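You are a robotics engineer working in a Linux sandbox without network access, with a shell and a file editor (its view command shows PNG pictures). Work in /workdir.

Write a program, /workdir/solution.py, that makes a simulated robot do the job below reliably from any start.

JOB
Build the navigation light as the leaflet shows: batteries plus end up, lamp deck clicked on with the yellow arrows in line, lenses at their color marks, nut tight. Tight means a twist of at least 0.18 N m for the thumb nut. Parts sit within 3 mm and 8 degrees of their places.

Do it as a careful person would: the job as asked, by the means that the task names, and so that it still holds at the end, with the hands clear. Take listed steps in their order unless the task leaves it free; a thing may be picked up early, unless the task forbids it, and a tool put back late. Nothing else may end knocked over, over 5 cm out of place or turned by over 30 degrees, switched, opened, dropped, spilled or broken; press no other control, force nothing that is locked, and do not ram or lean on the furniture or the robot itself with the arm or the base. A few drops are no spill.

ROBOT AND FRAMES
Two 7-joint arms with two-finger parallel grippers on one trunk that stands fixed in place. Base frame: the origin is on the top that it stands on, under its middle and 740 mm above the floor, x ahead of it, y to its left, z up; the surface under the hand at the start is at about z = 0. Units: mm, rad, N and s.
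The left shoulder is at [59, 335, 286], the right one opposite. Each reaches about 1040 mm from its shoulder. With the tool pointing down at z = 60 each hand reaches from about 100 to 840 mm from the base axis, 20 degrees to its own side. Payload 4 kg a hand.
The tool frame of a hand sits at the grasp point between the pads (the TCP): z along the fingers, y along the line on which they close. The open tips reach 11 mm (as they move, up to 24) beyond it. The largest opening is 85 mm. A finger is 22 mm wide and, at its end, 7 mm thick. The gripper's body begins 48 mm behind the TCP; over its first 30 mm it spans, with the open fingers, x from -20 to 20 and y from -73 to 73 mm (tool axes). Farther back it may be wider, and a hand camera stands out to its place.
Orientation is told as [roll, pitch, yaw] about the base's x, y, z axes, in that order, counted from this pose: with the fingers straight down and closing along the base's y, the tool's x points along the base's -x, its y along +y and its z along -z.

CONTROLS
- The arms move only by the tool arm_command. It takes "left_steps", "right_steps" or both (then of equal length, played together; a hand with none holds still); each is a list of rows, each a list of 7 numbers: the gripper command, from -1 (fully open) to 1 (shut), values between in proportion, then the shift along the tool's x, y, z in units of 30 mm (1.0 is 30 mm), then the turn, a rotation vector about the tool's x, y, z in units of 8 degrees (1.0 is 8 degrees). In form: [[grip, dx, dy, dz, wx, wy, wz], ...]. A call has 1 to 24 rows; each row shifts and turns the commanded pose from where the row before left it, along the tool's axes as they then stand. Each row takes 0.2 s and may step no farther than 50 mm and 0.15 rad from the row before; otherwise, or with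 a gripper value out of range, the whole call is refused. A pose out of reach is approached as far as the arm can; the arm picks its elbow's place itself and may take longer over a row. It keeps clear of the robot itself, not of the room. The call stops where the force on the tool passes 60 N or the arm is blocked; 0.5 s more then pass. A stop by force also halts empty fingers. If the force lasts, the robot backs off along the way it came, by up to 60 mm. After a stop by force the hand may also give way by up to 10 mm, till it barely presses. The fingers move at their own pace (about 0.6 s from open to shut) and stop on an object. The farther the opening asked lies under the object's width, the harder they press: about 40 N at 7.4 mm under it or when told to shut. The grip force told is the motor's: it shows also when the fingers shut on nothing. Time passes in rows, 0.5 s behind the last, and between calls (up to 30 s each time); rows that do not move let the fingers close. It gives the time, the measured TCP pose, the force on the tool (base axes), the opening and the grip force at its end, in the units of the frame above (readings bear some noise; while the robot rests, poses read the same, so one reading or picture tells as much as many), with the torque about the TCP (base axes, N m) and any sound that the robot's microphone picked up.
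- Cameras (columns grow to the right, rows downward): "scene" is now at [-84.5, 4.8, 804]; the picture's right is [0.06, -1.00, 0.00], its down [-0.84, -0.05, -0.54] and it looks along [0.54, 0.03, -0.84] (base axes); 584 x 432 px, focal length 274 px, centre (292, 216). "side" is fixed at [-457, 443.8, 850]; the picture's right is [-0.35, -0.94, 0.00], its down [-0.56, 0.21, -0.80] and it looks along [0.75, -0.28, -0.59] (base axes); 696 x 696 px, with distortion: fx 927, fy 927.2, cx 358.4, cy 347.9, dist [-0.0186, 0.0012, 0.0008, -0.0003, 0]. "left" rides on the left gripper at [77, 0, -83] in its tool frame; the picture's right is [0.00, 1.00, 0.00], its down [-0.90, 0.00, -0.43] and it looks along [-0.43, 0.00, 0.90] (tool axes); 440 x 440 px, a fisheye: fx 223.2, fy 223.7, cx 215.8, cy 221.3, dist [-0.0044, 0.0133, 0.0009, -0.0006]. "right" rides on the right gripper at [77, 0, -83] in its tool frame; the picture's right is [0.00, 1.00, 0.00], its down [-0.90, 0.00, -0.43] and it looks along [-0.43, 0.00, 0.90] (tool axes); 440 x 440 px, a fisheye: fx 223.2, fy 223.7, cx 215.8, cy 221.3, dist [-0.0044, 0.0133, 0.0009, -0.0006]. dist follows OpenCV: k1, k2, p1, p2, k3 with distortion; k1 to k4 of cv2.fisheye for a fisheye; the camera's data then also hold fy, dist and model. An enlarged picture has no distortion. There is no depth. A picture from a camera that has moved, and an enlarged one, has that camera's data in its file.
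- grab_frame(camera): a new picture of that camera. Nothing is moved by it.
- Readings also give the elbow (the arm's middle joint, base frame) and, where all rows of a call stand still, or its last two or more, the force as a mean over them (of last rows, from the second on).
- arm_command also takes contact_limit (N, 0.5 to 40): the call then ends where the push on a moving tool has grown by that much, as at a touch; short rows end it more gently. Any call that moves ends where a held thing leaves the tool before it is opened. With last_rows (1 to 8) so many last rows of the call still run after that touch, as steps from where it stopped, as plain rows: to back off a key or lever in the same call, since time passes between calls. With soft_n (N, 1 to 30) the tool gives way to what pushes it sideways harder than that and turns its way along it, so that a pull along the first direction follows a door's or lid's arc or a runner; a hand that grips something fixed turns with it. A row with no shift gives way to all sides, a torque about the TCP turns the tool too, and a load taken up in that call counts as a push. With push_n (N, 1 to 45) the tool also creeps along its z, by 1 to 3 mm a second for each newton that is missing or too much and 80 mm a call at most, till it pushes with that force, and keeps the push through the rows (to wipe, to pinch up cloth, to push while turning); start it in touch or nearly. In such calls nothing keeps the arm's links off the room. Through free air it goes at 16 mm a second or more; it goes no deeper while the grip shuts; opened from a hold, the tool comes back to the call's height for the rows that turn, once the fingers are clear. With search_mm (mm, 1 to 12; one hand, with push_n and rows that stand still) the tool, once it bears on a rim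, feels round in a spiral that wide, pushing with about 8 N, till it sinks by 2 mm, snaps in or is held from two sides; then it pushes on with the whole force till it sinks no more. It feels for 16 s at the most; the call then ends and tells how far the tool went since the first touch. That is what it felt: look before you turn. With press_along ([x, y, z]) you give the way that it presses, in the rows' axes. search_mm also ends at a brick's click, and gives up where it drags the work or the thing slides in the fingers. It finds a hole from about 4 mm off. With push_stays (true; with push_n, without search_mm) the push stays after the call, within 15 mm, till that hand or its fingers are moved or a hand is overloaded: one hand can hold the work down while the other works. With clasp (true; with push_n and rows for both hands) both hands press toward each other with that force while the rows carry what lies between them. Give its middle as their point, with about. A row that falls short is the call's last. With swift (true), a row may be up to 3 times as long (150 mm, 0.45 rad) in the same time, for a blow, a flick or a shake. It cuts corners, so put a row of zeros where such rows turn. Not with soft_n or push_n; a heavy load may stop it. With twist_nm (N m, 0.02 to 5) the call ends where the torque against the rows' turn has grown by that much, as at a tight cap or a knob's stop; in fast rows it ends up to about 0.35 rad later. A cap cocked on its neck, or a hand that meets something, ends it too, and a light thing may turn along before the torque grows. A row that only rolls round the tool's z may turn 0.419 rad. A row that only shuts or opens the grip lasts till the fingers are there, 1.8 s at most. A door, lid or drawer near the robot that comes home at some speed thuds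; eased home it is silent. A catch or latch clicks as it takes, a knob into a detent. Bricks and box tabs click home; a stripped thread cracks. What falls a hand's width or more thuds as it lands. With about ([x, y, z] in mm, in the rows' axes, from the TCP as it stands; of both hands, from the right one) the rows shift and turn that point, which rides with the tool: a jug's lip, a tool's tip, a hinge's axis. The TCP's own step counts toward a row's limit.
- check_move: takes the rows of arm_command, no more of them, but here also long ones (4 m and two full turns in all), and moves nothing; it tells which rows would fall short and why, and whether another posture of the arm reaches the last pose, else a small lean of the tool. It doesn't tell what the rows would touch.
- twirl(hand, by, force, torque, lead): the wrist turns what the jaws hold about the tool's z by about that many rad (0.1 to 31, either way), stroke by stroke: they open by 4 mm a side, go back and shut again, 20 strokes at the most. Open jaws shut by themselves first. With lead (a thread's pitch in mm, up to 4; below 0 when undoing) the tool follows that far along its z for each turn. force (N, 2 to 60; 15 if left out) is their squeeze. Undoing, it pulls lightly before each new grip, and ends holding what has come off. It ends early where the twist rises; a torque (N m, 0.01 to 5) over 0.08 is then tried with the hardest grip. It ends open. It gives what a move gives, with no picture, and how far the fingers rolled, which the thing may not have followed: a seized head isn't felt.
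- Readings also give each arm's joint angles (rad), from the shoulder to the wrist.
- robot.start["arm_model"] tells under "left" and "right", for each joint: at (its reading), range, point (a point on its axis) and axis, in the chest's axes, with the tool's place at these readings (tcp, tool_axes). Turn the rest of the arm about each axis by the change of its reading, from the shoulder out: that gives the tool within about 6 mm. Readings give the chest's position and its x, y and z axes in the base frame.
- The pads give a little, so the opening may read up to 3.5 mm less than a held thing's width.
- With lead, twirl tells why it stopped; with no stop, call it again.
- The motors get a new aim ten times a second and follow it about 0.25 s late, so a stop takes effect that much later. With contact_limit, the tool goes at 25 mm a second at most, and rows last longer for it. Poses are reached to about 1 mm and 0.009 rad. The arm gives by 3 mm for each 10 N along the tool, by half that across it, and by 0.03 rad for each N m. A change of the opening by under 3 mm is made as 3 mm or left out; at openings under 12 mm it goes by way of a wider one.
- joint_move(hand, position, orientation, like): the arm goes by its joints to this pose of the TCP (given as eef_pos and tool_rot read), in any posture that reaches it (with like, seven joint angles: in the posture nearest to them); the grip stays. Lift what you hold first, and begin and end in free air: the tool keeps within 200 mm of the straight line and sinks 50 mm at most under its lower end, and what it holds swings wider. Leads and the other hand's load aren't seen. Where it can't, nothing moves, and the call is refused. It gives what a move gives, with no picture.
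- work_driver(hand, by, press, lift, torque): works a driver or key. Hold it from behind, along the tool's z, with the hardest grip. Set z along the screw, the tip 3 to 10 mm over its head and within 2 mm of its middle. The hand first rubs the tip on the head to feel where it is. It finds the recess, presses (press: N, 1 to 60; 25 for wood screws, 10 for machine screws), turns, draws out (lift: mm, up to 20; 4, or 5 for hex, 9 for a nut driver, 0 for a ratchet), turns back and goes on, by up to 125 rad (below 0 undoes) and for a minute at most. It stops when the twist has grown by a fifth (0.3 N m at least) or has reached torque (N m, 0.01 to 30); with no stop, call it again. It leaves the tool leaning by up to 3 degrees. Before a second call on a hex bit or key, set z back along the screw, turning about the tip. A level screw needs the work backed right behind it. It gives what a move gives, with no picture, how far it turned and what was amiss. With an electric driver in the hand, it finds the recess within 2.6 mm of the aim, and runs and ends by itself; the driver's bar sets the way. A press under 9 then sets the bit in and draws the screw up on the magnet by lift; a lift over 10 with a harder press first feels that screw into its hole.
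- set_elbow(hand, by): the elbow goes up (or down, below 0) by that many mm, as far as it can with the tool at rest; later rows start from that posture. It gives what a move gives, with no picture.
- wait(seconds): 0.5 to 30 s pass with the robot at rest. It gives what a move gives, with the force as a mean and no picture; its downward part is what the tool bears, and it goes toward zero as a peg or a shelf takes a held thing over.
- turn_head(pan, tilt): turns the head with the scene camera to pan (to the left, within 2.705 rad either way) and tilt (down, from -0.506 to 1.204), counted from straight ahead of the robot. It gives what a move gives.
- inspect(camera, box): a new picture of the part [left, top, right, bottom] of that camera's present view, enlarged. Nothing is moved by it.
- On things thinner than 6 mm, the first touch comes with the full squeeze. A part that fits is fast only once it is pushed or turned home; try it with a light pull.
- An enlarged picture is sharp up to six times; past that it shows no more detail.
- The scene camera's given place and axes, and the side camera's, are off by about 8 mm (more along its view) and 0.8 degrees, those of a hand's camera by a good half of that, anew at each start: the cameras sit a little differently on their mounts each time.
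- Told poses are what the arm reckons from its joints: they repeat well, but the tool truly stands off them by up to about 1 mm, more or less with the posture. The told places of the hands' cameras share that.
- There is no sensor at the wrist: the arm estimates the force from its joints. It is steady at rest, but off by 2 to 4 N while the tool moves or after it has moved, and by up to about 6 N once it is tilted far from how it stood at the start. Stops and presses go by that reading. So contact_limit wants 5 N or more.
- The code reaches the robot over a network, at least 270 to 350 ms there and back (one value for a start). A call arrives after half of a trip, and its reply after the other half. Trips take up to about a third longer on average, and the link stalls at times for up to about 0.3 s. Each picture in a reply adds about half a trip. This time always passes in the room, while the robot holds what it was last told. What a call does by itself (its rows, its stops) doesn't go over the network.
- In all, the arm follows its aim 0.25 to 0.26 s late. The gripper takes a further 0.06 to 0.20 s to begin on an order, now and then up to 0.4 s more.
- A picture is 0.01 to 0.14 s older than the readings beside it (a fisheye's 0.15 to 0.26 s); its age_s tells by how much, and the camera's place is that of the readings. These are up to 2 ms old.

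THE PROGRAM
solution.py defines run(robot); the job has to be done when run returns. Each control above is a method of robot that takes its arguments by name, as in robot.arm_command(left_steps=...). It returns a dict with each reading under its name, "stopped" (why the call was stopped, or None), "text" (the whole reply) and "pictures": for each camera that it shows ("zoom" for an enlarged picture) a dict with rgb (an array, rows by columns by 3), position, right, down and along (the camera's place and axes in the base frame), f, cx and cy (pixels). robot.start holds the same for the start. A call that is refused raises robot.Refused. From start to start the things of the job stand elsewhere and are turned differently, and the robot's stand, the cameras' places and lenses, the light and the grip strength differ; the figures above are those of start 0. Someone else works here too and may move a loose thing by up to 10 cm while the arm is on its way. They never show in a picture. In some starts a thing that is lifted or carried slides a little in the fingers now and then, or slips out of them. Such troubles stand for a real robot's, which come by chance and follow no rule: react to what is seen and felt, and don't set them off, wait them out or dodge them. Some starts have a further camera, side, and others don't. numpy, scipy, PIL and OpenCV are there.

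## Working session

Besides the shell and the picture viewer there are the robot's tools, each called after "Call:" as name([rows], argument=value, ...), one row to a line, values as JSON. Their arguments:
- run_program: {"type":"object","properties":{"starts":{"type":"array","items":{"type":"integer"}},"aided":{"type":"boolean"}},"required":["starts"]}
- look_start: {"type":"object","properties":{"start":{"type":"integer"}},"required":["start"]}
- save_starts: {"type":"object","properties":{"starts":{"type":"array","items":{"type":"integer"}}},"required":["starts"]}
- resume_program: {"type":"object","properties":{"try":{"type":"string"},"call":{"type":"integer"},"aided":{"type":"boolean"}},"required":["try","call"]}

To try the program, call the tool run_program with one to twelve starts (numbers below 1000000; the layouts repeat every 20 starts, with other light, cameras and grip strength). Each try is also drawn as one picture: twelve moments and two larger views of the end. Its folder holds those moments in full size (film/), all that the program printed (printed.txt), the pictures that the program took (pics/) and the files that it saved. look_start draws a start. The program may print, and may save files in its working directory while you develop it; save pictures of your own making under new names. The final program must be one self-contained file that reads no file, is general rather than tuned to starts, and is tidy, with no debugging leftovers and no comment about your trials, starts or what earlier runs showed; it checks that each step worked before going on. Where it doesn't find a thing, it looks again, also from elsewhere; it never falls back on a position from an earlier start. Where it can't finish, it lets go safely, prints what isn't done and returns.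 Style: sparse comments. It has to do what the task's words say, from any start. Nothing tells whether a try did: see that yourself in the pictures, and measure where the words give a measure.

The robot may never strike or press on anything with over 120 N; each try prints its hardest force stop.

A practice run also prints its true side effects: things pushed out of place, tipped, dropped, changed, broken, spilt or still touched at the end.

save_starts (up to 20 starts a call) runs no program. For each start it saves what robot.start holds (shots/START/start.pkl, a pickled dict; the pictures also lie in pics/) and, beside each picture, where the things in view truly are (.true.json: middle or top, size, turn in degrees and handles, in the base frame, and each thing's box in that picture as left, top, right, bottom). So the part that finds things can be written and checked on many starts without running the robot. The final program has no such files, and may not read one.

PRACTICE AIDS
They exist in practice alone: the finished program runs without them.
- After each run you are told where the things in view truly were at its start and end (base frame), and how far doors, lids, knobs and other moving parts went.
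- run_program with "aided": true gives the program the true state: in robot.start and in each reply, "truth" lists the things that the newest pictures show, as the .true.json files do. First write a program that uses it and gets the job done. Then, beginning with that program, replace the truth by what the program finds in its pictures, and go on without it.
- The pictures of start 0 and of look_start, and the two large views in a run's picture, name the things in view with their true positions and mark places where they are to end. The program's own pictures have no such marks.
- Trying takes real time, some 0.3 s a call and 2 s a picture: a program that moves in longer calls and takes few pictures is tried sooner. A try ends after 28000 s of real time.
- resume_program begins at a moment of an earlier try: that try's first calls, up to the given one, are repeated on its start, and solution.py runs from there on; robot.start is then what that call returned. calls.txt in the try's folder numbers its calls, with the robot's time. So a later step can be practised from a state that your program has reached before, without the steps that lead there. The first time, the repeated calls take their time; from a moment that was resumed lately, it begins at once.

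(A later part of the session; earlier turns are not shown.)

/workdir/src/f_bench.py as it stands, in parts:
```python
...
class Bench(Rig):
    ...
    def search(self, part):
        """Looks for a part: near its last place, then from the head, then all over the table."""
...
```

```bash
cd /workdir && cat > dev/sum.py <<'X'
#!/usr/bin/env python3
import sys,re,glob
for d in sorted(sum((glob.glob(f'/workdir/runs/{a}*') for a in sys.argv[1:]),[])):
    L=open(d+'/log.txt').read().split('\n'); out=[]; call=0; strokes=[]; seal=[]; conf=[]; low=[]
    for l in L:
        m=re.match(r'  #(\d+)',l)
        if m:
            call=m[1]
            if 'STOP:' in l and not re.search('changed by as much|torque grew|it sank',l): out.append(f'#{call} '+l.split('STOP:')[1][:130])
            if 'heard' in l and not re.search('snap',l): out.append(f'#{call} '+re.search(r'heard[^|]*',l)[0])
            continue
        if re.match('SETBACK|MISSED|REFUSED|search|GAVE',l) or 'FEEL' in l: out.append(f'#{call} '+l.strip()[:110])
        if l.startswith('pick') and (' False ' in l or float(l.split('cost ')[1].split()[0])>2.5): out.append(f'#{call} '+l[:120])
        if l.startswith('   stroke'):
            y=re.findall(r'\], (-?[\d.]+)\)',l); strokes.append(l.split()[1]+(f'({float(y[0]):.0f},{float(y[1]):.0f})' if len(y)==2 else ''))
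        if l.startswith('   seal q'): seal.append(re.sub(r'.*q([\d.]+) \(\S+ \S+ (\S+)\|\S+ (t[\d.]+).*',r'q\1 z\2 \3',l))
        if l.startswith('   confirm'): conf.append(re.search(r'q([\d.]+)',l)[1][1:])
        if l.startswith('   measure') and float(re.search(r' (\d\.\d\d) ',l)[1])<0.58: low.append(f"#{call} "+' '.join(l.split('(')[0].split()[1:]))
        if l.startswith('   thumb nut height'): strokes.append('h'+l.split()[3])
        if l.startswith('   lamp deck height') and 'snap' in l: seal.append('snap@'+l.split()[3])
    print('==',d.split('/')[-1],L[-2][:30],open(d+'/printed.txt').read()[-200:]); print('  '+'\n  '.join(out)); print('  seal',seal,'\n  nut',' '.join(strokes),'\n  conf',' '.join(conf),'\n  low',low)
X
chmod +x dev/sum.py; dev/sum.py 032
```

```text
== 032_start20 END 986.9 1360 
  #108 pick battery left False cost 0.97 tool (745.8 -21.5 55.2|y160.0 t18.0) goal (340.0 0.0 0.0|y0.0 t0.0)
  #185 pick lamp deck left False cost 2.11 tool (211.7 98.2 30.8|y47.0 t60.5) goal (355.0 0.0 0.0|y0.0 t0.0)
  #251 pick white lens left False cost 1.15 tool (618.7 -158.0 45.2|y-23.0 t18.0) goal (323.3 9.7 0.0|y-30.0 t0.0)
  #305 pick red lens left False cost 1.72 tool (737.5 -104.0 44.3|y-11.0 t35.0) goal (329.3 18.6 0.0|y-60.0 t0.0)
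  #316 SETBACK the fingers missed the red lens
  #316 pick red lens left False cost 1.68 tool (743.5 -111.5 44.3|y-10.8 t35.0) goal (340.0 21.5 0.0|y-90.0 t0.0)
  #347 red lens FEEL at 3.6
  #396 thumb nut FEEL at 10.5
  seal ['q0.87 z36.4 t14.6', 'q0.87 z36.6 t14.0', 'q0.88 z25.2 t3.8', 'snap@-1.5'] 
  nut h10.5 h5.9 2.3(110,72) 2.3(110,-62) 2.3(110,167) 1.61(112,73) 0.09(112,73) 0.28(113,73) 0.3(114,72) 
  conf .99 .00 .81 .56 .78 .42 .73 .59 .68 .76 .78 
  low []
== 032_start23 END 882.1 1193 
  #133 pick seal ring right True cost 2.70 tool (193.5 373.0 26.5|y170.0 t0.0) goal (147.8 124.0 24.2|y98.7 t0.0)
  #143 SETBACK the fingers missed the seal ring
  #145 search seal ring [198.57 397.11   4.  ]
  #177 pick lamp deck left False cost 4.65 tool (171.1 -76.4 37.1|y73.5 t39.2) goal (220.0 -105.0 0.0|y0.0 t0.0)
  seal ['q0.89 z25.1 t1.8', 'snap@-2.2'] 
  nut h6.3 h6.3 2.3(-6,99) 2.3(-6,-31) 1.69(-4,-104) 0.1(0,-103) 0.28(1,-111) 0.26(2,-110) 
  conf .91 .84 .79 .69 .73 .51 .72 .73 .60 .83 .79 
  low ['#145 seal ring 0.00']
== 032_start25 END 1085.1 1497 
  #45 search thumb nut None
  #189 stopped in row 3 (left hand): the held thing left the tool; the commanded pose is now the measured one 
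  #189 pick lamp deck left False cost 3.57 tool (175.1 -231.2 39.7|y-104.7 t29.7) goal (397.2 180.0 10.4|y0.0 t20.0)
  #216 stopped in row 4 (left hand): the held thing left the tool; the commanded pose is now the measured one 
  #216 SETBACK the lamp deck slipped out of the hand
  #216 search lamp deck [399.79 176.78  54.3 ]
  #217 pick lamp deck left False cost 4.14 tool (401.9 268.5 42.6|y-98.2 t10.5) goal (399.6 171.1 10.4|y30.0 t20.0)
  #257 pick lamp ring right True cost 2.52 tool (310.2 -378.2 31.0|y-100.0 t0.0) goal (210.4 -100.8 81.2|y-177.0 t0.0)
  #326 green lens FEEL at 4.5
  #329 pick red lens right True cost 3.87 tool (118.7 47.6 48.0|y-130.4 t0.0) goal (212.1 -99.3 74.6|y-121.6 t0.0)
  #352 pick lid left True cost 2.60 tool (204.2 -368.5 32.3|y-100.0 t0.0) goal (212.3 -98.9 107.8|y153.1 t0.0)
  #378 pick thumb nut left False cost 1.89 tool (227.7 -481.1 26.3|y-100.0 t35.0) goal (355.0 180.0 0.0|y0.0 t0.0)
  seal ['q0.99 z33.6 t9.2', 'q0.94 z24.7 t2.1', 'snap@-2.5'] 
  nut h11.4 h5.1 2.3(92,-99) 2.3(92,134) 2.3(92,2) 2.3(91,-130) 2.3(89,99) 1.44(85,15) 0.26(83,3) 1.31(69,-14) 0.17(65,-20) 0.36(63,-23) 0.5(58,-28) 
  conf .88 .85 .85 .83 .80 .42 .76 .67 .63 .80 .77 
  low []
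== 032_start30 END 854.6 1156 
  #166 pick lamp deck right False cost 2.60 tool (275.7 25.7 34.1|y6.7 t49.6) goal (250.0 30.0 0.0|y0.0 t0.0)
  #218 SETBACK the fingers missed the lamp ring
  #219 search lamp ring [322.12 195.07  10.1 ]
  #329 lid FEEL at 24.2
  seal ['q0.93 z34.0 t9.1', 'q0.93 z24.6 t0.8', 'snap@-0.3'] 
  nut h6.1 h6.1 2.29(-66,-82) 2.3(-66,147) 0.97(-65,93) 0.1(-63,89) 0.18(-61,89) 
  conf .92 .99 .79 .59 .76 .41 .81 .68 .65 .80 .77 
  low ['#171 lamp deck 0.51', '#219 lamp ring 0.00', '#224 lamp ring 0.56', '#321 base 0.54']
== 032_start32 END 931.3 1239 
  #94 battery FEEL at 5.3
  #188 pick lamp deck left False cost 2.01 tool (299.7 -177.8 30.8|y53.3 t58.5) goal (220.0 -120.0 0.0|y0.0 t0.0)
  seal ['q0.87 z37.1 t16.4', 'q0.90 z24.5 t0.9', 'snap@-1.2'] 
  nut h10.5 h6.4 2.3(-113,-95) 2.3(-113,142) 1.43(-112,81) 0.45(-114,68) 0.38(-111,70) 0.06(-109,70) 
  conf .98 .95 .78 .88 .75 .40 .81 .63 .62 .82 .78 
  low ['#341 base 0.49', '#344 base 0.48', '#347 base 0.52']
== 032_start34 END 934.8 1304 
  #45 search red lens None
  #183 pick lamp deck right False cost 3.25 tool (295.7 -41.1 37.4|y-175.7 t34.5) goal (310.0 -30.0 0.0|y0.0 t0.0)
  #272 pick green lens left True cost 4.44 tool (294.5 390.5 48.0|y-154.4 t0.0) goal (215.6 107.0 74.6|y39.5 t0.0)
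  #293 pick red lens left False cost 3.13 tool (214.6 491.7 30.7|y160.4 t45.0) goal (276.4 -25.7 0.0|y30.0 t0.0)
  seal ['q0.85 z34.7 t10.0', 'q0.95 z25.2 t2.8', 'snap@0.1'] 
  nut h5.7 h5.6 2.29(-12,-170) 2.3(-12,52) 2.3(-12,-79) 2.29(-12,150) 1.35(-12,70) 0.15(-10,65) 0.04(-9,66) 0.08(-7,66) 
  conf .86 .94 .80 .84 .75 .44 .76 .49 .70 .76 .73 
  low []
```

```bash
cd /workdir; wc -l src/*.py; cat src/h_job.py
```

```text
   72 src/a_base.py
  132 src/b_arm.py
  189 src/c_shape.py
  296 src/d_vision.py
  250 src/e_rig.py
  201 src/f_bench.py
  333 src/g_hands.py
  321 src/h_job.py
 1794 total


# ---------------------------------------------------------------- the job

ORDER = [BATTERY] * 4 + [SEAL, DECK, LAMP, *LENSES, LID, NUT]
BEARINGS = dict(zip(LENSES, (np.pi, -0.982, 0.982)))
# Heights of a part's bottom in its seat and where it first meets the light, over the base's or else the deck's bottom.
ON_BASE = {BATTERY: (18, 44), SEAL: (24.2, 44), DECK: (32, 44)}
ON_DECK = {LAMP: (49.2, 104), **dict.fromkeys(LENSES, (42.6, 49.6)), LID: (75.8, 104), NUT: (92, 104)}
LEVELS = {**ON_BASE, **ON_DECK}
SEATED = np.array([2, 2, 3, 0.03, 0.03, 0.1])
# Ways in which the seal ring hangs on the battery holder: shift toward its low side, height, tilt in degrees.
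HANGS = ((0, 28, 8), (0, 35, 11), (0.4, 37.5, 15), (1.3, 36, 20), (2, 37, 25), (4.5, 42.5, 11), (4, 40, 19))
PITCH = 1.0
TWIST = 0.38


class Job(Hands):
    def __init__(self, robot):
        super().__init__(robot)
        self.built = []

    def seats(self, shape):
        """Where a part may go, in the frame of the light's base."""
        if shape is BATTERY:
            taken = [seat[:2, 3] for _, seat in self.built]
            return [shift(*hole, ON_BASE[shape][0]) @ turn(z=heading(hole)) for hole in HOLES
                    if all(np.linalg.norm(hole - other) > 7 for other in taken)]
        if shape in ON_BASE:
            return [shift(z=ON_BASE[shape][0])]
        return [shift(z=ON_BASE[DECK][0] + ON_DECK[shape][0]) @ turn(z=BEARINGS.get(shape, 0))]

    def prepare(self):
        """Finds the parts, sets the hands' cameras right and sees that the base stands within easy reach."""
        for hand in HANDS:
            self.glide(hand, shift(z=430 - self.pose(hand)[2, 3]) @ self.pose(hand), step=45)
        surveyed = self.base.middle if self.base in self.survey() else None
        for hand in HANDS:
            if not any(self.calibrate(hand) for _ in range(3)):
                raise Setback(f"the {hand} hand's camera could not be set right")
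            if hand == HANDS[0] and surveyed is not None and np.linalg.norm(self.base.middle - surveyed) < 30:
                self.correct_survey(self.base.middle - surveyed)
        for part in self.parts:
            if part.pose is None and part.shape is not BLOCK:
                self.search(part)

    def awkward(self):
        """Whether some seat is out of easy reach for both hands."""
        for shape in (BATTERY, SEAL, *LENSES):
            part = Part(shape)
            for seat in self.seats(shape):
                options = [(pose, grasp.pose) for grasp in building_grasps(shape)
                           for pose in spins(self.base.pose @ seat, shape is SEAL)]
                plans = [plan for hand in HANDS for plan in self.landings(hand, part, 14, options, True)]
                if min([plan.cost for plan in plans], default=np.inf) > 1.5:
                    return True
        return False

    def choose(self, part):
        """The move that builds a part in, or else one that brings it nearer to that."""
        move = None
        if tilt(part.pose) < 0.3 and part is not self.base:
            goals = [self.base.pose @ seat for seat in self.seats(part.shape)]
            move = self.best_move(part, self.picks(part, True), goals, True)
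        return move or self.shifting_move(part)

    def sight(self, hand):
        """Measures where the light stands; tells whether that is about where it was thought to be."""
        base, before = self.base, self.base.pose
        if not self.measure(base, hand):
            if not self.take_stock([self.picture(hand, base.middle, 200)], [base]):
                self.search(base)
            return False
        distance, angle = difference(before, base.pose)
        return distance < 12 and (angle < 0.2 or LID in base.shape.pieces)

    def circle_light(self, hand):
        """Takes the hand's camera about a quarter of the way round the light."""
        yaws = heading((self.pose(hand) @ inverse(DOWN))[:, 0]) + np.array([1.2, 1.6, 2.0, -1.6])
        for plan in self.vantage(hand, (*self.base.middle[:2], self.base.top), 90, yaws, [0], 20)[:1]:
            self.start(plan)

    def height(self, part, goal):
        """How far a held part is above its goal."""
        return ((self.pose(part.hand) @ part.in_hand) - goal)[2, 3]

    def push(self, hand, force, **options):
        return self.rows(hand, np.zeros((4, 6)), push_n=force, **options)

    def line_up(self, part, seat):
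        """Brings a held part over its seat; gives its goal."""
        for _ in range(4):
            self.carry(part, self.base.pose @ seat, True)
            if self.sight(part.hand):
                break
        else:
            raise Setback("the base does not keep its place")
        if not self.check_grip(part) or tilt(part.pose) > 12 * DEG:
            raise Setback(f"the {part.name} has shifted in the fingers")
        goal = self.base.pose @ seat
        if self.free_to_spin(part, True):
            goal = spun_like(goal, part.pose)
        self.glide(part.hand, shift(z=self.height(part, goal)) @ goal @ inverse(part.in_hand), step=20)
        return goal

    def lower(self, part, goal, slack=2.5):
        """Lets a held part down into its seat, feeling for it if need be; tells whether it came within slack of it."""
        hand, tool = part.hand, goal @ inverse(part.in_hand)
        bottom, entry = LEVELS[part.shape]
        if not self.glide(hand, shift(z=entry - bottom + 10) @ tool, step=5, contact_limit=9) and part.shape is not DECK:
            return False
        if self.hover(hand, shift(z=entry - bottom + 4) @ tool, 0.45):
            self.glide(hand, shift(z=-self.height(part, goal) - 1) @ self.aim[hand], step=4, contact_limit=7)
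        note(f"   {part.name} height {self.height(part, goal):.1f} off {((self.pose(hand) @ part.in_hand) - goal)[:2, 3]}")  # dbg
        self.push(hand, 10)
        if self.height(part, goal) > slack:
            note(f"   {part.name} FEEL at {self.height(part, goal):.1f}")  # dbg
            self.push(hand, 10, search_mm=2.5)
        note(f"   {part.name} height {self.height(part, goal):.1f} off {((self.pose(hand) @ part.in_hand) - goal)[:2, 3]}")  # dbg
        return -4 < self.height(part, goal) < slack

    def seal_pose(self, hand):
        """How the seal ring lies on the base, in the base's frame; or None."""
        self.sight(hand)
        base, others = self.base.pose, [self.base.body]
        view = self.picture(hand, apply(base, (0, 0, 35)), 48)
        guesses = [shift(z=z) for z in (24.2, 28, 32, 36, 44)]
        guesses += [turn(z=yaw) @ shift(x, 0, z) @ turn(y=pitch * DEG) for yaw in circle(16) for x, z, pitch in HANGS]
        guesses.sort(key=lambda guess: -view.likeness(*view.cover(SEAL, base @ guess, others))[0])
        fits = [fit(SEAL.solids, base @ guess, [view], np.array([2, 2, 3, 0.1, 0.1, 0.01]), 2.7, others) for guess in guesses[:5]]
        pose, quality = max(fits, key=lambda found: found[1])
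        ring = Part(SEAL); ring.pose = pose; show(view, [ring], "seal", others); note(f"   seal q{quality:.2f} {P4(inverse(base) @ pose)} {TRUE(self, ring)}")  # dbg
        return inverse(base) @ pose if quality > 0.35 else None

    def press_seal(self, hand, pose):
        """Pushes the ring down with a fingertip on its high side, drawing that side outward."""
        slope, frame = tilt(pose), turn(z=heading(pose[:2, 2]) + np.pi)
        inner, level = 26.3, 31.5
        if apply(pose, SEAL.hull)[:, 2].max() > 46:
            cells = [x + np.sqrt(49 - max(abs(y) - 11.5, 0) ** 2) for x, y in HOLES @ frame[:2, :2] if abs(y) < 18.5]
            inner, level = max(max(cells) + 1, pose[:3, 3] @ frame[:3, 0] + 24.6 * np.cos(slope) - 8 * np.sin(slope)), 44
        opening, frame = inner + 27, self.base.pose @ frame
        tools = [frame @ shift(inner - opening / 2) @ turn(z=side * np.pi / 2) @ DOWN @ shift(z=-tip_reach(opening)) for side in (-1, 1)]
        for plan in self.plans(hand, [[shift(z=z) @ tool for z in (110, level)] for tool in tools], 0.0, opening, [self.base])[:1]:
            tool = tools[plan.index]
            self.start(plan)
            self.grip(hand, opening)
            if self.hover(hand, shift(z=72) @ tool, 0.45):
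                if not self.glide(hand, shift(z=level - 72) @ self.aim[hand], step=3, contact_limit=6):
                    self.glide(hand, shift(*3 * (level > 40) * frame[:3, 0]) @ self.aim[hand], step=0.6, push_n=10)
                    self.push(hand, 12)
            note("   seal pressed to", self.pose(hand)[2, 3] - tip_reach(opening))  # dbg
            self.glide(hand, shift(z=115) @ tool, step=18)

    def fit_seal(self, part, goal):
        """No finger fits between ring and batteries, so the ring is let go just over them and then pressed home.

        It swings toward the fingers as they open. If it still hangs in the end, the deck's rim presses it.
        """
        hand, tool = part.hand, goal @ inverse(part.in_hand)
        lead = 1.7 * unit((goal - tool)[:2, 3])
        if not self.hover(hand, shift(*lead, self.base.top - 1 - goal[2, 3]) @ tool, 0.3):
            return False
        self.release(part, 45)
        part.lose(self.base.middle)
        for _ in range(6):
            pose = self.seal_pose(hand)
            if pose is None:
                self.circle_light(hand)
                pose = self.seal_pose(hand)
            if pose is None:
                raise Setback("the seal ring missed the base")
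            if pose[2, 3] < ON_BASE[SEAL][0] + 2.5 and tilt(pose) < 5 * DEG:
                break
            self.press_seal(hand, pose)
        return True

    def click_deck(self, part, goal):
        self.heard.clear()
        self.lower(part, goal, 6)
        for force in (22, 34, 45):
            if not self.heard and self.height(part, goal) < 6:
                self.push(part.hand, force)
                note(f"   {part.name} height {self.height(part, goal):.1f} {self.heard}")  # dbg
        return any("snap" in sound or "click" in sound for sound in self.heard)

    def screw_nut(self, part, goal):
        """Runs the nut down its thread, all but the last turn."""
        hand = part.hand
        if not self.lower(part, goal, 9):
            return False
        angle = 2 * np.pi * (self.height(part, goal) - 1) / PITCH
        part.hand, part.pose = None, goal
        for _ in range(3 * (angle > 1)):
            stopped = self.call("twirl", hand=hand, by=angle / 3, lead=PITCH, force=15, torque=0.25)["stopped"]
            self.aim[hand], self.opening[hand] = self.pose(hand), part.width + 13
            if stopped:
                break
        self.tighten(part, hand)
        return True

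    def tighten(self, nut, hand):
        """Turns the nut till the twist ends three strokes in a row. Pressing on it keeps the base from turning along."""
        arm, grasp, firm = self.arms[hand], building_grasps(NUT)[0], 0
        for _ in range(16):
            self.grip(hand, grasp.width + 13)
            self.roll(hand, -1.4 - np.sign(arm.axes[6] @ arm.tool[:3, 2]) * self.joints(hand)[6])
            self.sight(hand)
            nut.pose = spun_like(self.base.pose @ self.seats(NUT)[0], self.pose(hand) @ inverse(grasp.pose))
            self.glide(hand, nut.pose @ grasp.pose @ turn(z=0.1))
            if abs(self.grip(hand, 0.0) - grasp.width) > 3:
                break
            self.push(hand, 16)
            before = self.pose(hand)
            self.roll(hand, 2.3, 0.1, push_n=16, twist_nm=TWIST)
            firm = firm + 1 if difference(before, self.pose(hand))[1] < 1.2 else 0
            note("   stroke", round(difference(before, self.pose(hand))[1], 2), [(t['name'][-4:], t['centre'], t['yaw']) for t in self.state.get('truth') or [] if 'nut' in t['name'] or 'base' in t['name']])  # dbg
            if firm == 3:
                break
        self.grip(hand, grasp.width + 13)
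        self.glide(hand, self.pose(hand) @ shift(z=-60), step=15)
        if firm < 3:
            raise Setback("the thumb nut does not get tight")

    def insert(self, part, seat):
        """Puts a held part in its seat and lets go of it."""
        hand = part.hand
        put = {SEAL: self.fit_seal, DECK: self.click_deck, NUT: self.screw_nut}.get(part.shape, self.lower)
        for _ in range(3):
            if put(part, self.line_up(part, seat)):
                break
            note("MISSED", part.name)  # dbg
            self.back_off(hand)
        else:
            raise Setback(f"the {part.name} does not go into its seat")
        if part.hand:
            self.release(part, 65)

    def confirm(self, part, seat, hand):
        """Sees that a part is in its seat, if need be from other sides."""
        shape = part.shape
        for look in range(3):
            part.pose, part.exact = self.base.pose @ seat, True
            self.sight(hand)
            goal, others = self.base.pose @ seat, [self.base.body]
            view = self.picture(hand, apply(goal, shape.centre), shape.size + 14)
            part.pose, quality = fit(shape.solids, goal, [view], SEATED, 4, others)
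            note(f"   confirm {part.name} q{quality:.2f} {P4(inverse(goal) @ part.pose)} {TRUE(self, part)}")  # dbg
            show(view, [part], "confirm", others)  # dbg
            distance, angle = difference(goal, part.pose)
            if quality > 0.33 and distance < 3 and angle < 8 * DEG:
                return
            if look < 2:
                self.circle_light(hand)
        part.lose(self.base.middle)
        raise Setback(f"the {part.name} is not in its seat")

    def recover(self):
        """Gets the hands clear of the parts, and empty."""
        for hand in HANDS:
            try:
                self.back_off(hand)
                if self.held(hand):
                    self.put_aside(self.held(hand))
            except Setback:
                if self.held(hand):
                    raise

    def build_in(self, shape):
        reason = None
        for _ in range(10):
            try:
                if self.base.pose is None:
                    self.search(self.base)
                part = min((part for part in self.parts if part.shape is shape),
                           key=lambda part: 0 if part.pose is None else np.linalg.norm(part.middle - self.base.middle))
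                if not self.built and self.awkward():
                    part = self.base
                move = self.pick(part, lambda: self.choose(part))
                if not move.building:
                    self.set_down(part, move.goal)
                    continue
                seat = min(self.seats(shape), key=lambda seat: difference(self.base.pose @ seat, move.goal)[0])
                self.insert(part, seat)
                if shape is not SEAL:
                    self.confirm(part, seat, move.hand)
            except Setback as setback:
                note("SETBACK", setback)  # dbg
                reason = setback
                self.recover()
                continue
            self.parts.remove(part)
            self.built.append((shape, seat))
            self.base.shape = BASE.joined(self.built)
            return
        raise Setback(reason or f"the {shape.name} cannot be brought into reach")

    def withdraw(self):
        """Lets go of what is still held, on whatever lies under it, and parks the arms."""
        for hand in HANDS:
            try:
                part = self.held(hand)
                if part:
                    self.glide(hand, shift(z=-apply(part.pose, part.shape.hull)[:, 2].min()) @ self.pose(hand), 5, contact_limit=6)
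                    self.release(part)
                self.back_off(hand)
                self.park(hand)
            except Setback as setback:
                print(f"The {hand} arm stays where it is: {setback}.")


def run(robot):
    warnings.simplefilter("ignore")
    job = Job(robot)
    try:
        job.prepare()
        for shape in ORDER:
            job.build_in(shape)
    except Setback as setback:
        print(f"Not built in: {', '.join(shape.name for shape in ORDER[len(job.built):])}. Why: {setback}.")
    job.withdraw()
```

```bash
cd /workdir; ls runs | tail -12; cat dev/sum.py; cat dev/dbg.py
```

```text
026_start22
027_start22
028_start22
029_start21
030_start21
031_start22
032_start20
032_start23
032_start25
032_start30
032_start32
032_start34
#!/usr/bin/env python3
import sys,re,glob
for d in sorted(sum((glob.glob(f'/workdir/runs/{a}*') for a in sys.argv[1:]),[])):
    L=open(d+'/log.txt').read().split('\n'); out=[]; call=0; strokes=[]; seal=[]; conf=[]; low=[]
    for l in L:
        m=re.match(r'  #(\d+)',l)
        if m:
            call=m[1]
            if 'STOP:' in l and not re.search('changed by as much|torque grew|it sank',l): out.append(f'#{call} '+l.split('STOP:')[1][:130])
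            if 'heard' in l and not re.search('snap',l): out.append(f'#{call} '+re.search(r'heard[^|]*',l)[0])
            continue
        if re.match('SETBACK|MISSED|REFUSED|search|GAVE',l) or 'FEEL' in l: out.append(f'#{call} '+l.strip()[:110])
        if l.startswith('pick') and (' False ' in l or float(l.split('cost ')[1].split()[0])>2.5): out.append(f'#{call} '+l[:120])
        if l.startswith('   stroke'):
            y=re.findall(r'\], (-?[\d.]+)\)',l); strokes.append(l.split()[1]+(f'({float(y[0]):.0f},{float(y[1]):.0f})' if len(y)==2 else ''))
        if l.startswith('   seal q'): seal.append(re.sub(r'.*q([\d.]+) \(\S+ \S+ (\S+)\|\S+ (t[\d.]+).*',r'q\1 z\2 \3',l))
        if l.startswith('   confirm'): conf.append(re.search(r'q([\d.]+)',l)[1][1:])
        if l.startswith('   measure') and float(re.search(r' (\d\.\d\d) ',l)[1])<0.58: low.append(f"#{call} "+' '.join(l.split('(')[0].split()[1:]))
        if l.startswith('   thumb nut height'): strokes.append('h'+l.split()[3])
        if l.startswith('   lamp deck height') and 'snap' in l: seal.append('snap@'+l.split()[3])
    print('==',d.split('/')[-1],L[-2][:30],open(d+'/printed.txt').read()[-200:]); print('  '+'\n  '.join(out)); print('  seal',seal,'\n  nut',' '.join(strokes),'\n  conf',' '.join(conf),'\n  low',low)


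import time as _time
_T0=_time.time()
np.set_printoptions(precision=2,suppress=True,linewidth=200)
def note(*a):
    with open('log.txt','a') as f: print(*a,file=f)
def P4(T):
    return 'None' if T is None else '(%.1f %.1f %.1f|y%.1f t%.1f)'%(*T[:3,3],heading(T[:3,0])/DEG,tilt(T)/DEG)
def REL(frame,a,b):
    d=inverse(frame)@b@inverse(a)@frame
    return '[%.1f %.1f %.1f|%.1f %.1f %.1f]'%(*d[:3,3],*Rotation.from_matrix(d[:3,:3]).as_rotvec()/DEG)
def TRUE(rig,part):
    tr=[t for t in rig.state.get('truth') or [] if t['name'].replace('light ','').replace(' segment','') in part.name]
    if not tr: return ''
    t=min(tr,key=lambda t:np.linalg.norm(part.middle-t['centre']))
    return f"TRUE d{np.round(part.middle-t['centre'],1)} y{t['yaw']} t{t['tilt']}"
CALLS=[0]
def note_call(rig,control,a,r):
    CALLS[0]+=1
    if control in('inspect','grab_frame','turn_head'): return
    h=a.get('hand') or ('left' if 'left_steps' in a else 'right' if 'right_steps' in a else getattr(rig,'_h','right')); rig._h=h
    t=rig.state
    extra=[l for l in r['text'].split('\n') if not l.startswith(('left_','right_','chest','head','clock','left joints','right joints','stopped in','truth'))]
    o={k:v for k,v in a.items() if k not in('left_steps','right_steps','hand','position','orientation','like')}
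    note(f"  #{CALLS[0]} [{t['clock']}] {control[:5]} {h[0]} {o or ''} p{t[h+'_eef_pos']} r{t[h+'_tool_rot']} F{t[h+'_ft_force']} Tz{t[h+'_torque'][2]} w{t[h+'_grip_width']}/{t[h+'_grip_force']}",'STOP:'+r['stopped'][:110] if r['stopped'] else '',' | '.join(extra)[:400])
def show(view,parts,what,others=()):
    s=1.5
    im=cv2.resize(np.ascontiguousarray(view.rgb[...,::-1]),None,fx=s,fy=s,interpolation=cv2.INTER_CUBIC)
    for p in parts:
        if p.pose is None: continue
        P,nr,off,st,idl=view.edges(*p.body,[o for o in others if o[1] is not p.pose],.8)
        for u,o,w in zip(view.project(P),off,st/np.maximum(idl,1e-3)):
            cv2.circle(im,tuple(int(x) for x in np.round(((u+.5)*s-.5)*8)),9,(255,255,0) if w>.4 and abs(o)<1.5 else (255,0,255),-1,cv2.LINE_AA,3)
    cv2.imwrite(f'o{view.tag}_{what}.jpg',im)
import pickle as _pickle, base64 as _b64
def save(job):
    d=dict(parts=[(p.name,p.pose,p.exact) for p in job.parts],built=[(s.name,seat) for s,seat in job.built],mounts=job.mounts,tints=job.tints,
           room=(job.room.low,job.room.high,job.room.leaflet),opening=job.opening,aim=job.aim,calls=CALLS[0],model=MODEL0[0],
           frames={k:{kk:(vv.shape if kk=='rgb' else vv) for kk,vv in f.items()} for k,f in job.frames.items()})
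    _pickle.dump(d,open(f'state_{CALLS[0]:03d}.pkl','wb')); note('STATE',CALLS[0],len(job.built))
MODEL0=[None]
_init=Rig.__init__
def _patched(self,robot):
    if RESUME:
        d=_pickle.loads(_b64.b64decode(RESUME)); robot.start['arm_model']=d['model']; robot.start.setdefault('pictures',{})
    MODEL0[0]=robot.start['arm_model']; _init(self,robot)
Rig.__init__=_patched
def restore(job):
    d=_pickle.loads(_b64.b64decode(RESUME)); by={s.name:s for s in SHAPES}
    job.parts=[]
    for n,pose,sh in d['parts']:
        p=Part(by[n]); p.pose,p.exact=pose,sh; job.parts.append(p)
        if n=='base': job.base=p
    job.built=[(by[n],seat) for n,seat in d['built']]
    if job.built: job.base.shape=BASE.joined(job.built)
    job.mounts,job.tints,job.opening,job.aim=d['mounts'],d['tints'],d['opening'],d['aim']; CALLS[0]=d['calls']
    job.room.low,job.room.high,job.room.leaflet=d['room']
    job.frames={k:{kk:(np.zeros(vv,'u1') if kk=='rgb' else vv) for kk,vv in f.items()} for k,f in d['frames'].items()}
def keep(rig,view,frame):
    c=view.camera
    _pickle.dump(dict(frame={**frame,'rgb':cv2.imencode('.png',frame['rgb'])[1]},mount=view.mount,tint=rig.tints[c],tool=rig.pose(c) if c in HANDS else None,width=rig.width(c) if c in HANDS else None,
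        parts=[(p.name,p.pose,p.exact,p.hand) for p in rig.parts],built=[(s.name,x) for s,x in getattr(rig,'built',[])],leaflet=rig.room.leaflet),open(f'v{view.tag}.pkl','wb'))

def run(robot):
    warnings.simplefilter("ignore")
    job = Job(robot)
    try:
        job.prepare() if not RESUME else restore(job)
        for shape in ORDER[len(job.built):STOP]:
            save(job)
            hook(job,shape)
            job.build_in(shape)
        save(job)
        if STOP: return
    except Setback as setback:
        note('GAVE UP',setback); print(f"Not built in: {', '.join(shape.name for shape in ORDER[len(job.built):])}. Why: {setback}.")
    job.withdraw(); note('END',job.state['clock'],round(_time.time()-_T0))
def hook(job,shape): pass
```

```bash
cd /workdir; cat src/a_base.py src/e_rig.py
```

```text
"""Builds the navigation light: batteries, seal ring, lamp deck, lamp ring, lenses, lid, thumb nut.

Lengths are in mm and angles in rad. Poses are 4 x 4 matrices in the base frame.
"""
import warnings

import cv2
import numpy as np
from scipy.spatial.transform import Rotation

HANDS = ("left", "right")
OTHER = {"left": "right", "right": "left"}
COLOURS = ("table", "dark", "white", "red", "green", "blue", "yellow", "orange", "wood", "steel", "mirror", "led", "hand", "grey", "cell")
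DEG = np.pi / 180
UP = np.array([0.0, 0.0, 1.0])


class Setback(Exception):
    """A step did not work; it may be tried again."""


def shift(x=0.0, y=0.0, z=0.0):
    pose = np.eye(4)
    pose[:3, 3] = x, y, z
    return pose


def turn(x=0.0, y=0.0, z=0.0):
    pose = np.eye(4)
    pose[:3, :3] = Rotation.from_rotvec([x, y, z]).as_matrix()
    return pose


def inverse(pose):
    return np.linalg.inv(pose)


def apply(pose, points):
    return np.asarray(points, float) @ pose[:3, :3].T + pose[:3, 3]


def unit(v):
    return v / np.maximum(np.linalg.norm(v, axis=-1, keepdims=True), 1e-9)


def wrap(angle):
    return (angle + np.pi) % (2 * np.pi) - np.pi


def heading(v):
    return np.arctan2(v[1], v[0])


def tilt(pose):
    return np.arccos(np.clip(pose[2, 2], -1, 1))


def difference(a, b):
    """Distance and angle between two poses."""
    return np.linalg.norm(a[:3, 3] - b[:3, 3]), Rotation.from_matrix(a[:3, :3].T @ b[:3, :3]).magnitude()


def circle(count):
    return np.arange(count) * 2 * np.pi / count


def polar(radius, angle):
    return radius * np.stack([np.cos(angle), np.sin(angle)], -1)


DOWN = turn(y=np.pi)


# ---------------------------------------------------------------- moving and looking

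PARK = np.array([0, -0.1, 0, 1.15, 0, 1.3, 0])
LENS = shift(77, 0, -83) @ turn(y=-0.445) @ turn(z=np.pi / 2)


class Plan:
    def __init__(self, hand, index, cost, postures):
        self.hand, self.index, self.cost, self.postures = hand, index, cost, postures


class Rig:
    """The robot: its readings, its cameras and moves that keep clear of the room and the parts."""

    def __init__(self, robot):
        self.robot = robot
        self.state = dict(robot.start)
        chest = np.array(self.state["chest position"])
        self.arms = {hand: Arm(self.state["arm_model"][hand], chest) for hand in HANDS}
        self.room = Room()
        self.parts = []
        self.aim = {hand: self.pose(hand) for hand in HANDS}
        self.opening = {hand: 85.0 for hand in HANDS}
        self.frames = dict(robot.start["pictures"])
        self.mounts = {camera: np.eye(4) for camera in HANDS + ("scene",)}
        self.tints = {}
        self.heard = []

    def call(self, control, **arguments):
        try:
            reply = getattr(self.robot, control)(**arguments)
        except self.robot.Refused as refusal:
            note("REFUSED", control, refusal)  # dbg
            raise Setback(f"{control} was refused: {refusal}")
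        self.state.update(reply)
        self.heard += [line for line in reply["text"].splitlines() if line.startswith("heard")]
        note_call(self, control, arguments, reply)  # dbg
        for part in filter(None, map(self.held, HANDS)):
            before, part.pose = part.middle, self.pose(part.hand) @ part.in_hand
            if self.width(part.hand) < 1.5 or "left the tool" in (reply.get("stopped") or ""):
                self.aim[part.hand] = self.pose(part.hand)
                part.lose(part.middle + np.clip(before - part.middle, -70, 70))
                raise Setback(f"the {part.name} slipped out of the hand")
        return reply

    def pose(self, hand):
        pose = shift(*self.state[hand + "_eef_pos"])
        pose[:3, :3] = Rotation.from_euler("xyz", self.state[hand + "_tool_rot"]).as_matrix()
        return pose @ DOWN

    def joints(self, hand):
        return np.array(self.state[hand + "_joint angles"])

    def width(self, hand):
        return self.state[hand + "_grip_width"]

    def held(self, hand):
        return next((part for part in self.parts if part.hand == hand), None)

    def rows(self, hand, rows, **options):
        """Plays rows of (shift, turn) in the tool's axes."""
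        grip = float(np.clip(1 - self.opening[hand] / 42.5, -1, 1))
        steps = [[grip, *(row[:3] / 30).tolist(), *(row[3:] / (8 * DEG)).tolist()] for row in np.array(rows, float)]
        for first in range(0, len(steps), 24):
            reply = self.call("arm_command", **{hand + "_steps": steps[first:first + 24]}, **options)
            if reply["stopped"]:
                break
        for row in np.array(rows, float):
            self.aim[hand] = self.aim[hand] @ shift(*row[:3]) @ turn(*row[3:])
        distance, angle = difference(self.aim[hand], self.pose(hand))
        if reply["stopped"] or "push_n" in options or distance > 4 or angle > 0.04:
            self.aim[hand] = self.pose(hand)
        return reply

    def glide(self, hand, goal, step=30.0, **options):
        """Moves in a straight line; tells whether nothing stopped it."""
        rest = inverse(self.aim[hand]) @ goal
        spin = Rotation.from_matrix(rest[:3, :3]).as_rotvec()
        count = int(max(np.linalg.norm(rest[:3, 3]) / step, np.linalg.norm(spin) / 0.1)) + 1
        rows = [np.r_[rest[:3, 3] / count @ turn(*spin * i / count)[:3, :3], spin / count] for i in range(count)]
        return not self.rows(hand, rows, **options)["stopped"]

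    def grip(self, hand, opening):
        self.opening[hand] = opening
        self.rows(hand, [np.zeros(6)])
        return self.width(hand)

    def roll(self, hand, angle, step=0.4, **options):
        """Turns the tool about its own axis; tells whether nothing stopped it."""
        count = int(abs(angle) / step) + 1
        return not self.rows(hand, [(0, 0, 0, 0, 0, angle / count)] * count, **options)["stopped"]

    def body(self, hand, opening=None):
        part = self.held(hand)
        if opening is None:
            opening = self.width(hand)
        if part is None:
            return hand_balls(opening)
        return np.vstack([hand_balls(opening), part.shape.placed_balls(part.in_hand)])

    def gap(self, hand, q, body, skip=(), other=None):
        """The clearance of each posture. The other arm is taken as it stands, or as given."""
        centres, radii = self.arms[hand].balls(q, body)
        far = OTHER[hand]
        far_q = self.joints(far) if other is None else other
        far_centres, far_radii = self.arms[far].balls(far_q[None], hand_balls(self.width(far)))
        fixed = np.vstack([self.room.trunk, self.arms[far].column, np.c_[far_centres[0], far_radii]])
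        column = self.arms[hand].column
        gaps = [ball_gap(centres, radii, fixed[:, :3], fixed[:, 3]),
                ball_gap(centres[:, 14:], radii[14:], column[:, :3], column[:, 3]),
                ball_gap(centres[:, 21:], radii[21:], centres[:, :8], radii[:8]),
                self.room.gap(centres[:, 2:], radii[2:]) - 5,
                ((centres[..., 2] - radii) * np.where(radii > 12, 2, 30))[:, :16 + len(hand_balls(0))].min(1)]
        things = [part.balls for part in self.parts if part.pose is not None and not part.hand and part not in skip]
        if things:
            things = np.vstack(things)
            gaps.append(2 * ball_gap(centres[:, 14:], radii[14:], things[:, :3], things[:, 3]))
        return np.min(gaps, axis=0)

    def plans(self, hand, tracks, costs=0.0, opening=None, skip=(), other=None):
        """Rates tracks, which are equally long lists of tool poses; gives the feasible ones, the best first."""
        arm, tracks = self.arms[hand], np.array(tracks)
        costs = np.broadcast_to(costs, len(tracks))
        body = self.body(hand, opening)
        if other is None:
            other = self.joints(OTHER[hand]) if self.held(OTHER[hand]) else PARK
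        found = []
        for swivel in (0.0, 0.7, -0.7):
            extra = costs + 1.5 * abs(swivel)
            index = np.flatnonzero(extra < min([plan.cost for plan in found], default=np.inf))
            q, postures, worst = None, np.zeros(tracks.shape[:2] + (7,)), np.zeros(len(tracks))
            for k in reversed(range(tracks.shape[1])):
                if len(index) == 0:
                    break
                before = arm.seed(tracks[index, k], swivel) if q is None else q
                after, slack = arm.solve(tracks[index, k], before)
                good = slack > 0.04
                if q is not None:
                    good &= np.abs(after - before).max(1) < 2
                index, q, slack = index[good], after[good], slack[good]
                gap = np.concatenate([self.gap(hand, q[i:i + 64], body, skip, other) for i in range(0, len(q), 64)] or [[]])
                postures[index, k] = q
                worst[index] = np.maximum(worst[index], 2 * np.maximum(1 - slack / 0.25, 0) ** 2
                                          + 3 * np.maximum(1 - gap / 30, 0) ** 2)
                index, q = index[gap > 0], q[gap > 0]
            for i in index:
                way = 0.2 * np.abs(postures[i, 0] - self.joints(hand)).max()
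                found.append(Plan(hand, i, extra[i] + worst[i] + way, postures[i]))
        return sorted(found, key=lambda plan: plan.cost)

    def passable(self, hand, start, end, skip):
        q = start + np.linspace(0, 1, int(np.abs(end - start).max() / 0.04) + 3)[:, None] * (end - start)
        tcp = self.arms[hand].chain(q)[2][:, :3, 3]
        line = tcp[-1] - tcp[0]
        along = np.clip((tcp - tcp[0]) @ line / max(line @ line, 1), 0, 1)
        if np.linalg.norm(tcp - tcp[0] - along[:, None] * line, axis=1).max() > 170:
            return False
        lower_end = tcp[[0, -1], 2].min()
        if tcp[:, 2].min() < lower_end - (12 if lower_end < 220 else 35):
            return False
        gap = self.gap(hand, q, self.body(hand), skip)
        away = np.linalg.norm(tcp[:, None] - tcp[[0, -1]], axis=2)
        return bool(np.all(gap >= np.minimum(20, (gap[[0, -1]] - 3 + 0.1 * away).min(1))))

    def route(self, hand, goal, skip):
        arm, start = self.arms[hand], self.joints(hand)
        if self.passable(hand, start, goal, skip):
            return [goal]
        stops = []
        for q in (start, goal, (start + goal) / 2):
            pose = arm.chain(q[None])[2][0]
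            moved = np.array([shift(x, y, z) @ pose for x, y in ((0, 0), (70, 0), (-70, 0), (0, 70), (0, -70))
                              for z in (0, 60, 140, 260) if x or y or z])
            raised, slack = arm.solve(moved, np.tile(q, (len(moved), 1)))
            stops += list(raised[slack > 0.04])
            stops += [np.r_[swing, PARK[1:6], q[6]] for swing in (0, q[0] / 2, q[0])]
        stops = np.array(stops)
        nodes = np.vstack([start, goal, stops[self.gap(hand, stops, self.body(hand), skip) > 8]])
        length = np.abs(nodes[:, None] - nodes).max(2) + 0.4
        checked = set()
        for _ in range(400):
            cost, after = length[:, 1].copy(), np.ones(len(nodes), int)
            cost[1] = 0
            for _ in range(4):
                after, cost = np.argmin(length + cost, 1), np.r_[(length + cost).min(1)]
                cost[1] = 0
            if not np.isfinite(cost[0]):
                break
            path = [0]
            while path[-1] != 1 and len(path) < 8:
                path.append(after[path[-1]])
            for a, b in zip(path, path[1:]):
                if (a, b) not in checked and not self.passable(hand, nodes[a], nodes[b], skip):
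                    length[a, b] = length[b, a] = np.inf
                    break
                checked.add((a, b))
            else:
                return list(nodes[path[1:]])
        raise Setback(f"the {hand} arm finds no clear way")

    def travel(self, hand, goal, skip=()):
        """Goes to a posture by the joints."""
        for q in self.route(hand, goal, skip):
            pose = self.arms[hand].chain(q[None])[2][0]
            angles = Rotation.from_matrix((pose @ DOWN)[:3, :3]).as_euler("xyz")
            reply = self.call("joint_move", hand=hand, position=pose[:3, 3].tolist(), orientation=angles.tolist(),
                              like=q.tolist())
            self.aim[hand] = self.pose(hand)
            if reply["stopped"] or difference(pose, self.pose(hand))[0] > 10:
                raise Setback(f"the {hand} arm was stopped on its way")

    def park(self, hand):
        now = self.joints(hand)
        if np.abs(now - PARK)[:6].max() > 0.15:
            self.travel(hand, np.r_[PARK[:6], np.clip(now[6], -2.0, 2.0)])

    def start(self, plan, skip=()):
        """Goes to the first pose of a plan, with the other arm out of the way unless it is at work."""
        if not self.held(OTHER[plan.hand]):
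            self.park(OTHER[plan.hand])
        self.travel(plan.hand, plan.postures[0], skip)

    def picture(self, camera, centre, reach):
        """An enlarged picture of what lies within reach of centre."""
        frame = self.frames[camera]
        height, width = frame["rgb"].shape[:2]
        told = camera_pose(frame) if camera == "scene" else self.pose(camera) @ LENS
        x, y, z = apply(inverse(told @ self.mounts[camera]), centre)
        distance = np.linalg.norm([x, y, z])
        scale = 1 / z if camera == "scene" else np.arctan2(np.hypot(x, y), z) / max(np.hypot(x, y), 1e-6)
        half = np.clip(frame["f"] * np.arctan(reach / distance), height / 12 + 1, 0.26 * height)
        half = np.array([half * width / height, half])
        middle = np.clip(frame["f"] * scale * np.array([x, y]) + (frame["cx"], frame["cy"]), half, (width, height) - half)
        reply = self.call("inspect", camera=camera, box=[int(v) for v in np.r_[middle - half, middle + half]])
        return self.view(camera, reply["pictures"]["zoom"])

    def view(self, camera, frame):
        if camera not in self.tints:
            self.tints[camera] = table_tint(frame["rgb"])
        bodies = [(TRUNK, np.eye(4))]
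        if self.room.leaflet is not None:
            bodies.append((LEAFLET, self.room.leaflet @ turn(x=np.pi / 2)))
        if camera in HANDS:
            bodies.append((finger_solids(self.width(camera)), self.pose(camera)))
        view = View(frame, self.mounts[camera], self.tints[camera], bodies)
        view.camera = camera
        view.tag = f"{CALLS[0]:03d}_{camera}"  # dbg
        keep(self, view, frame)  # dbg
        return view
```

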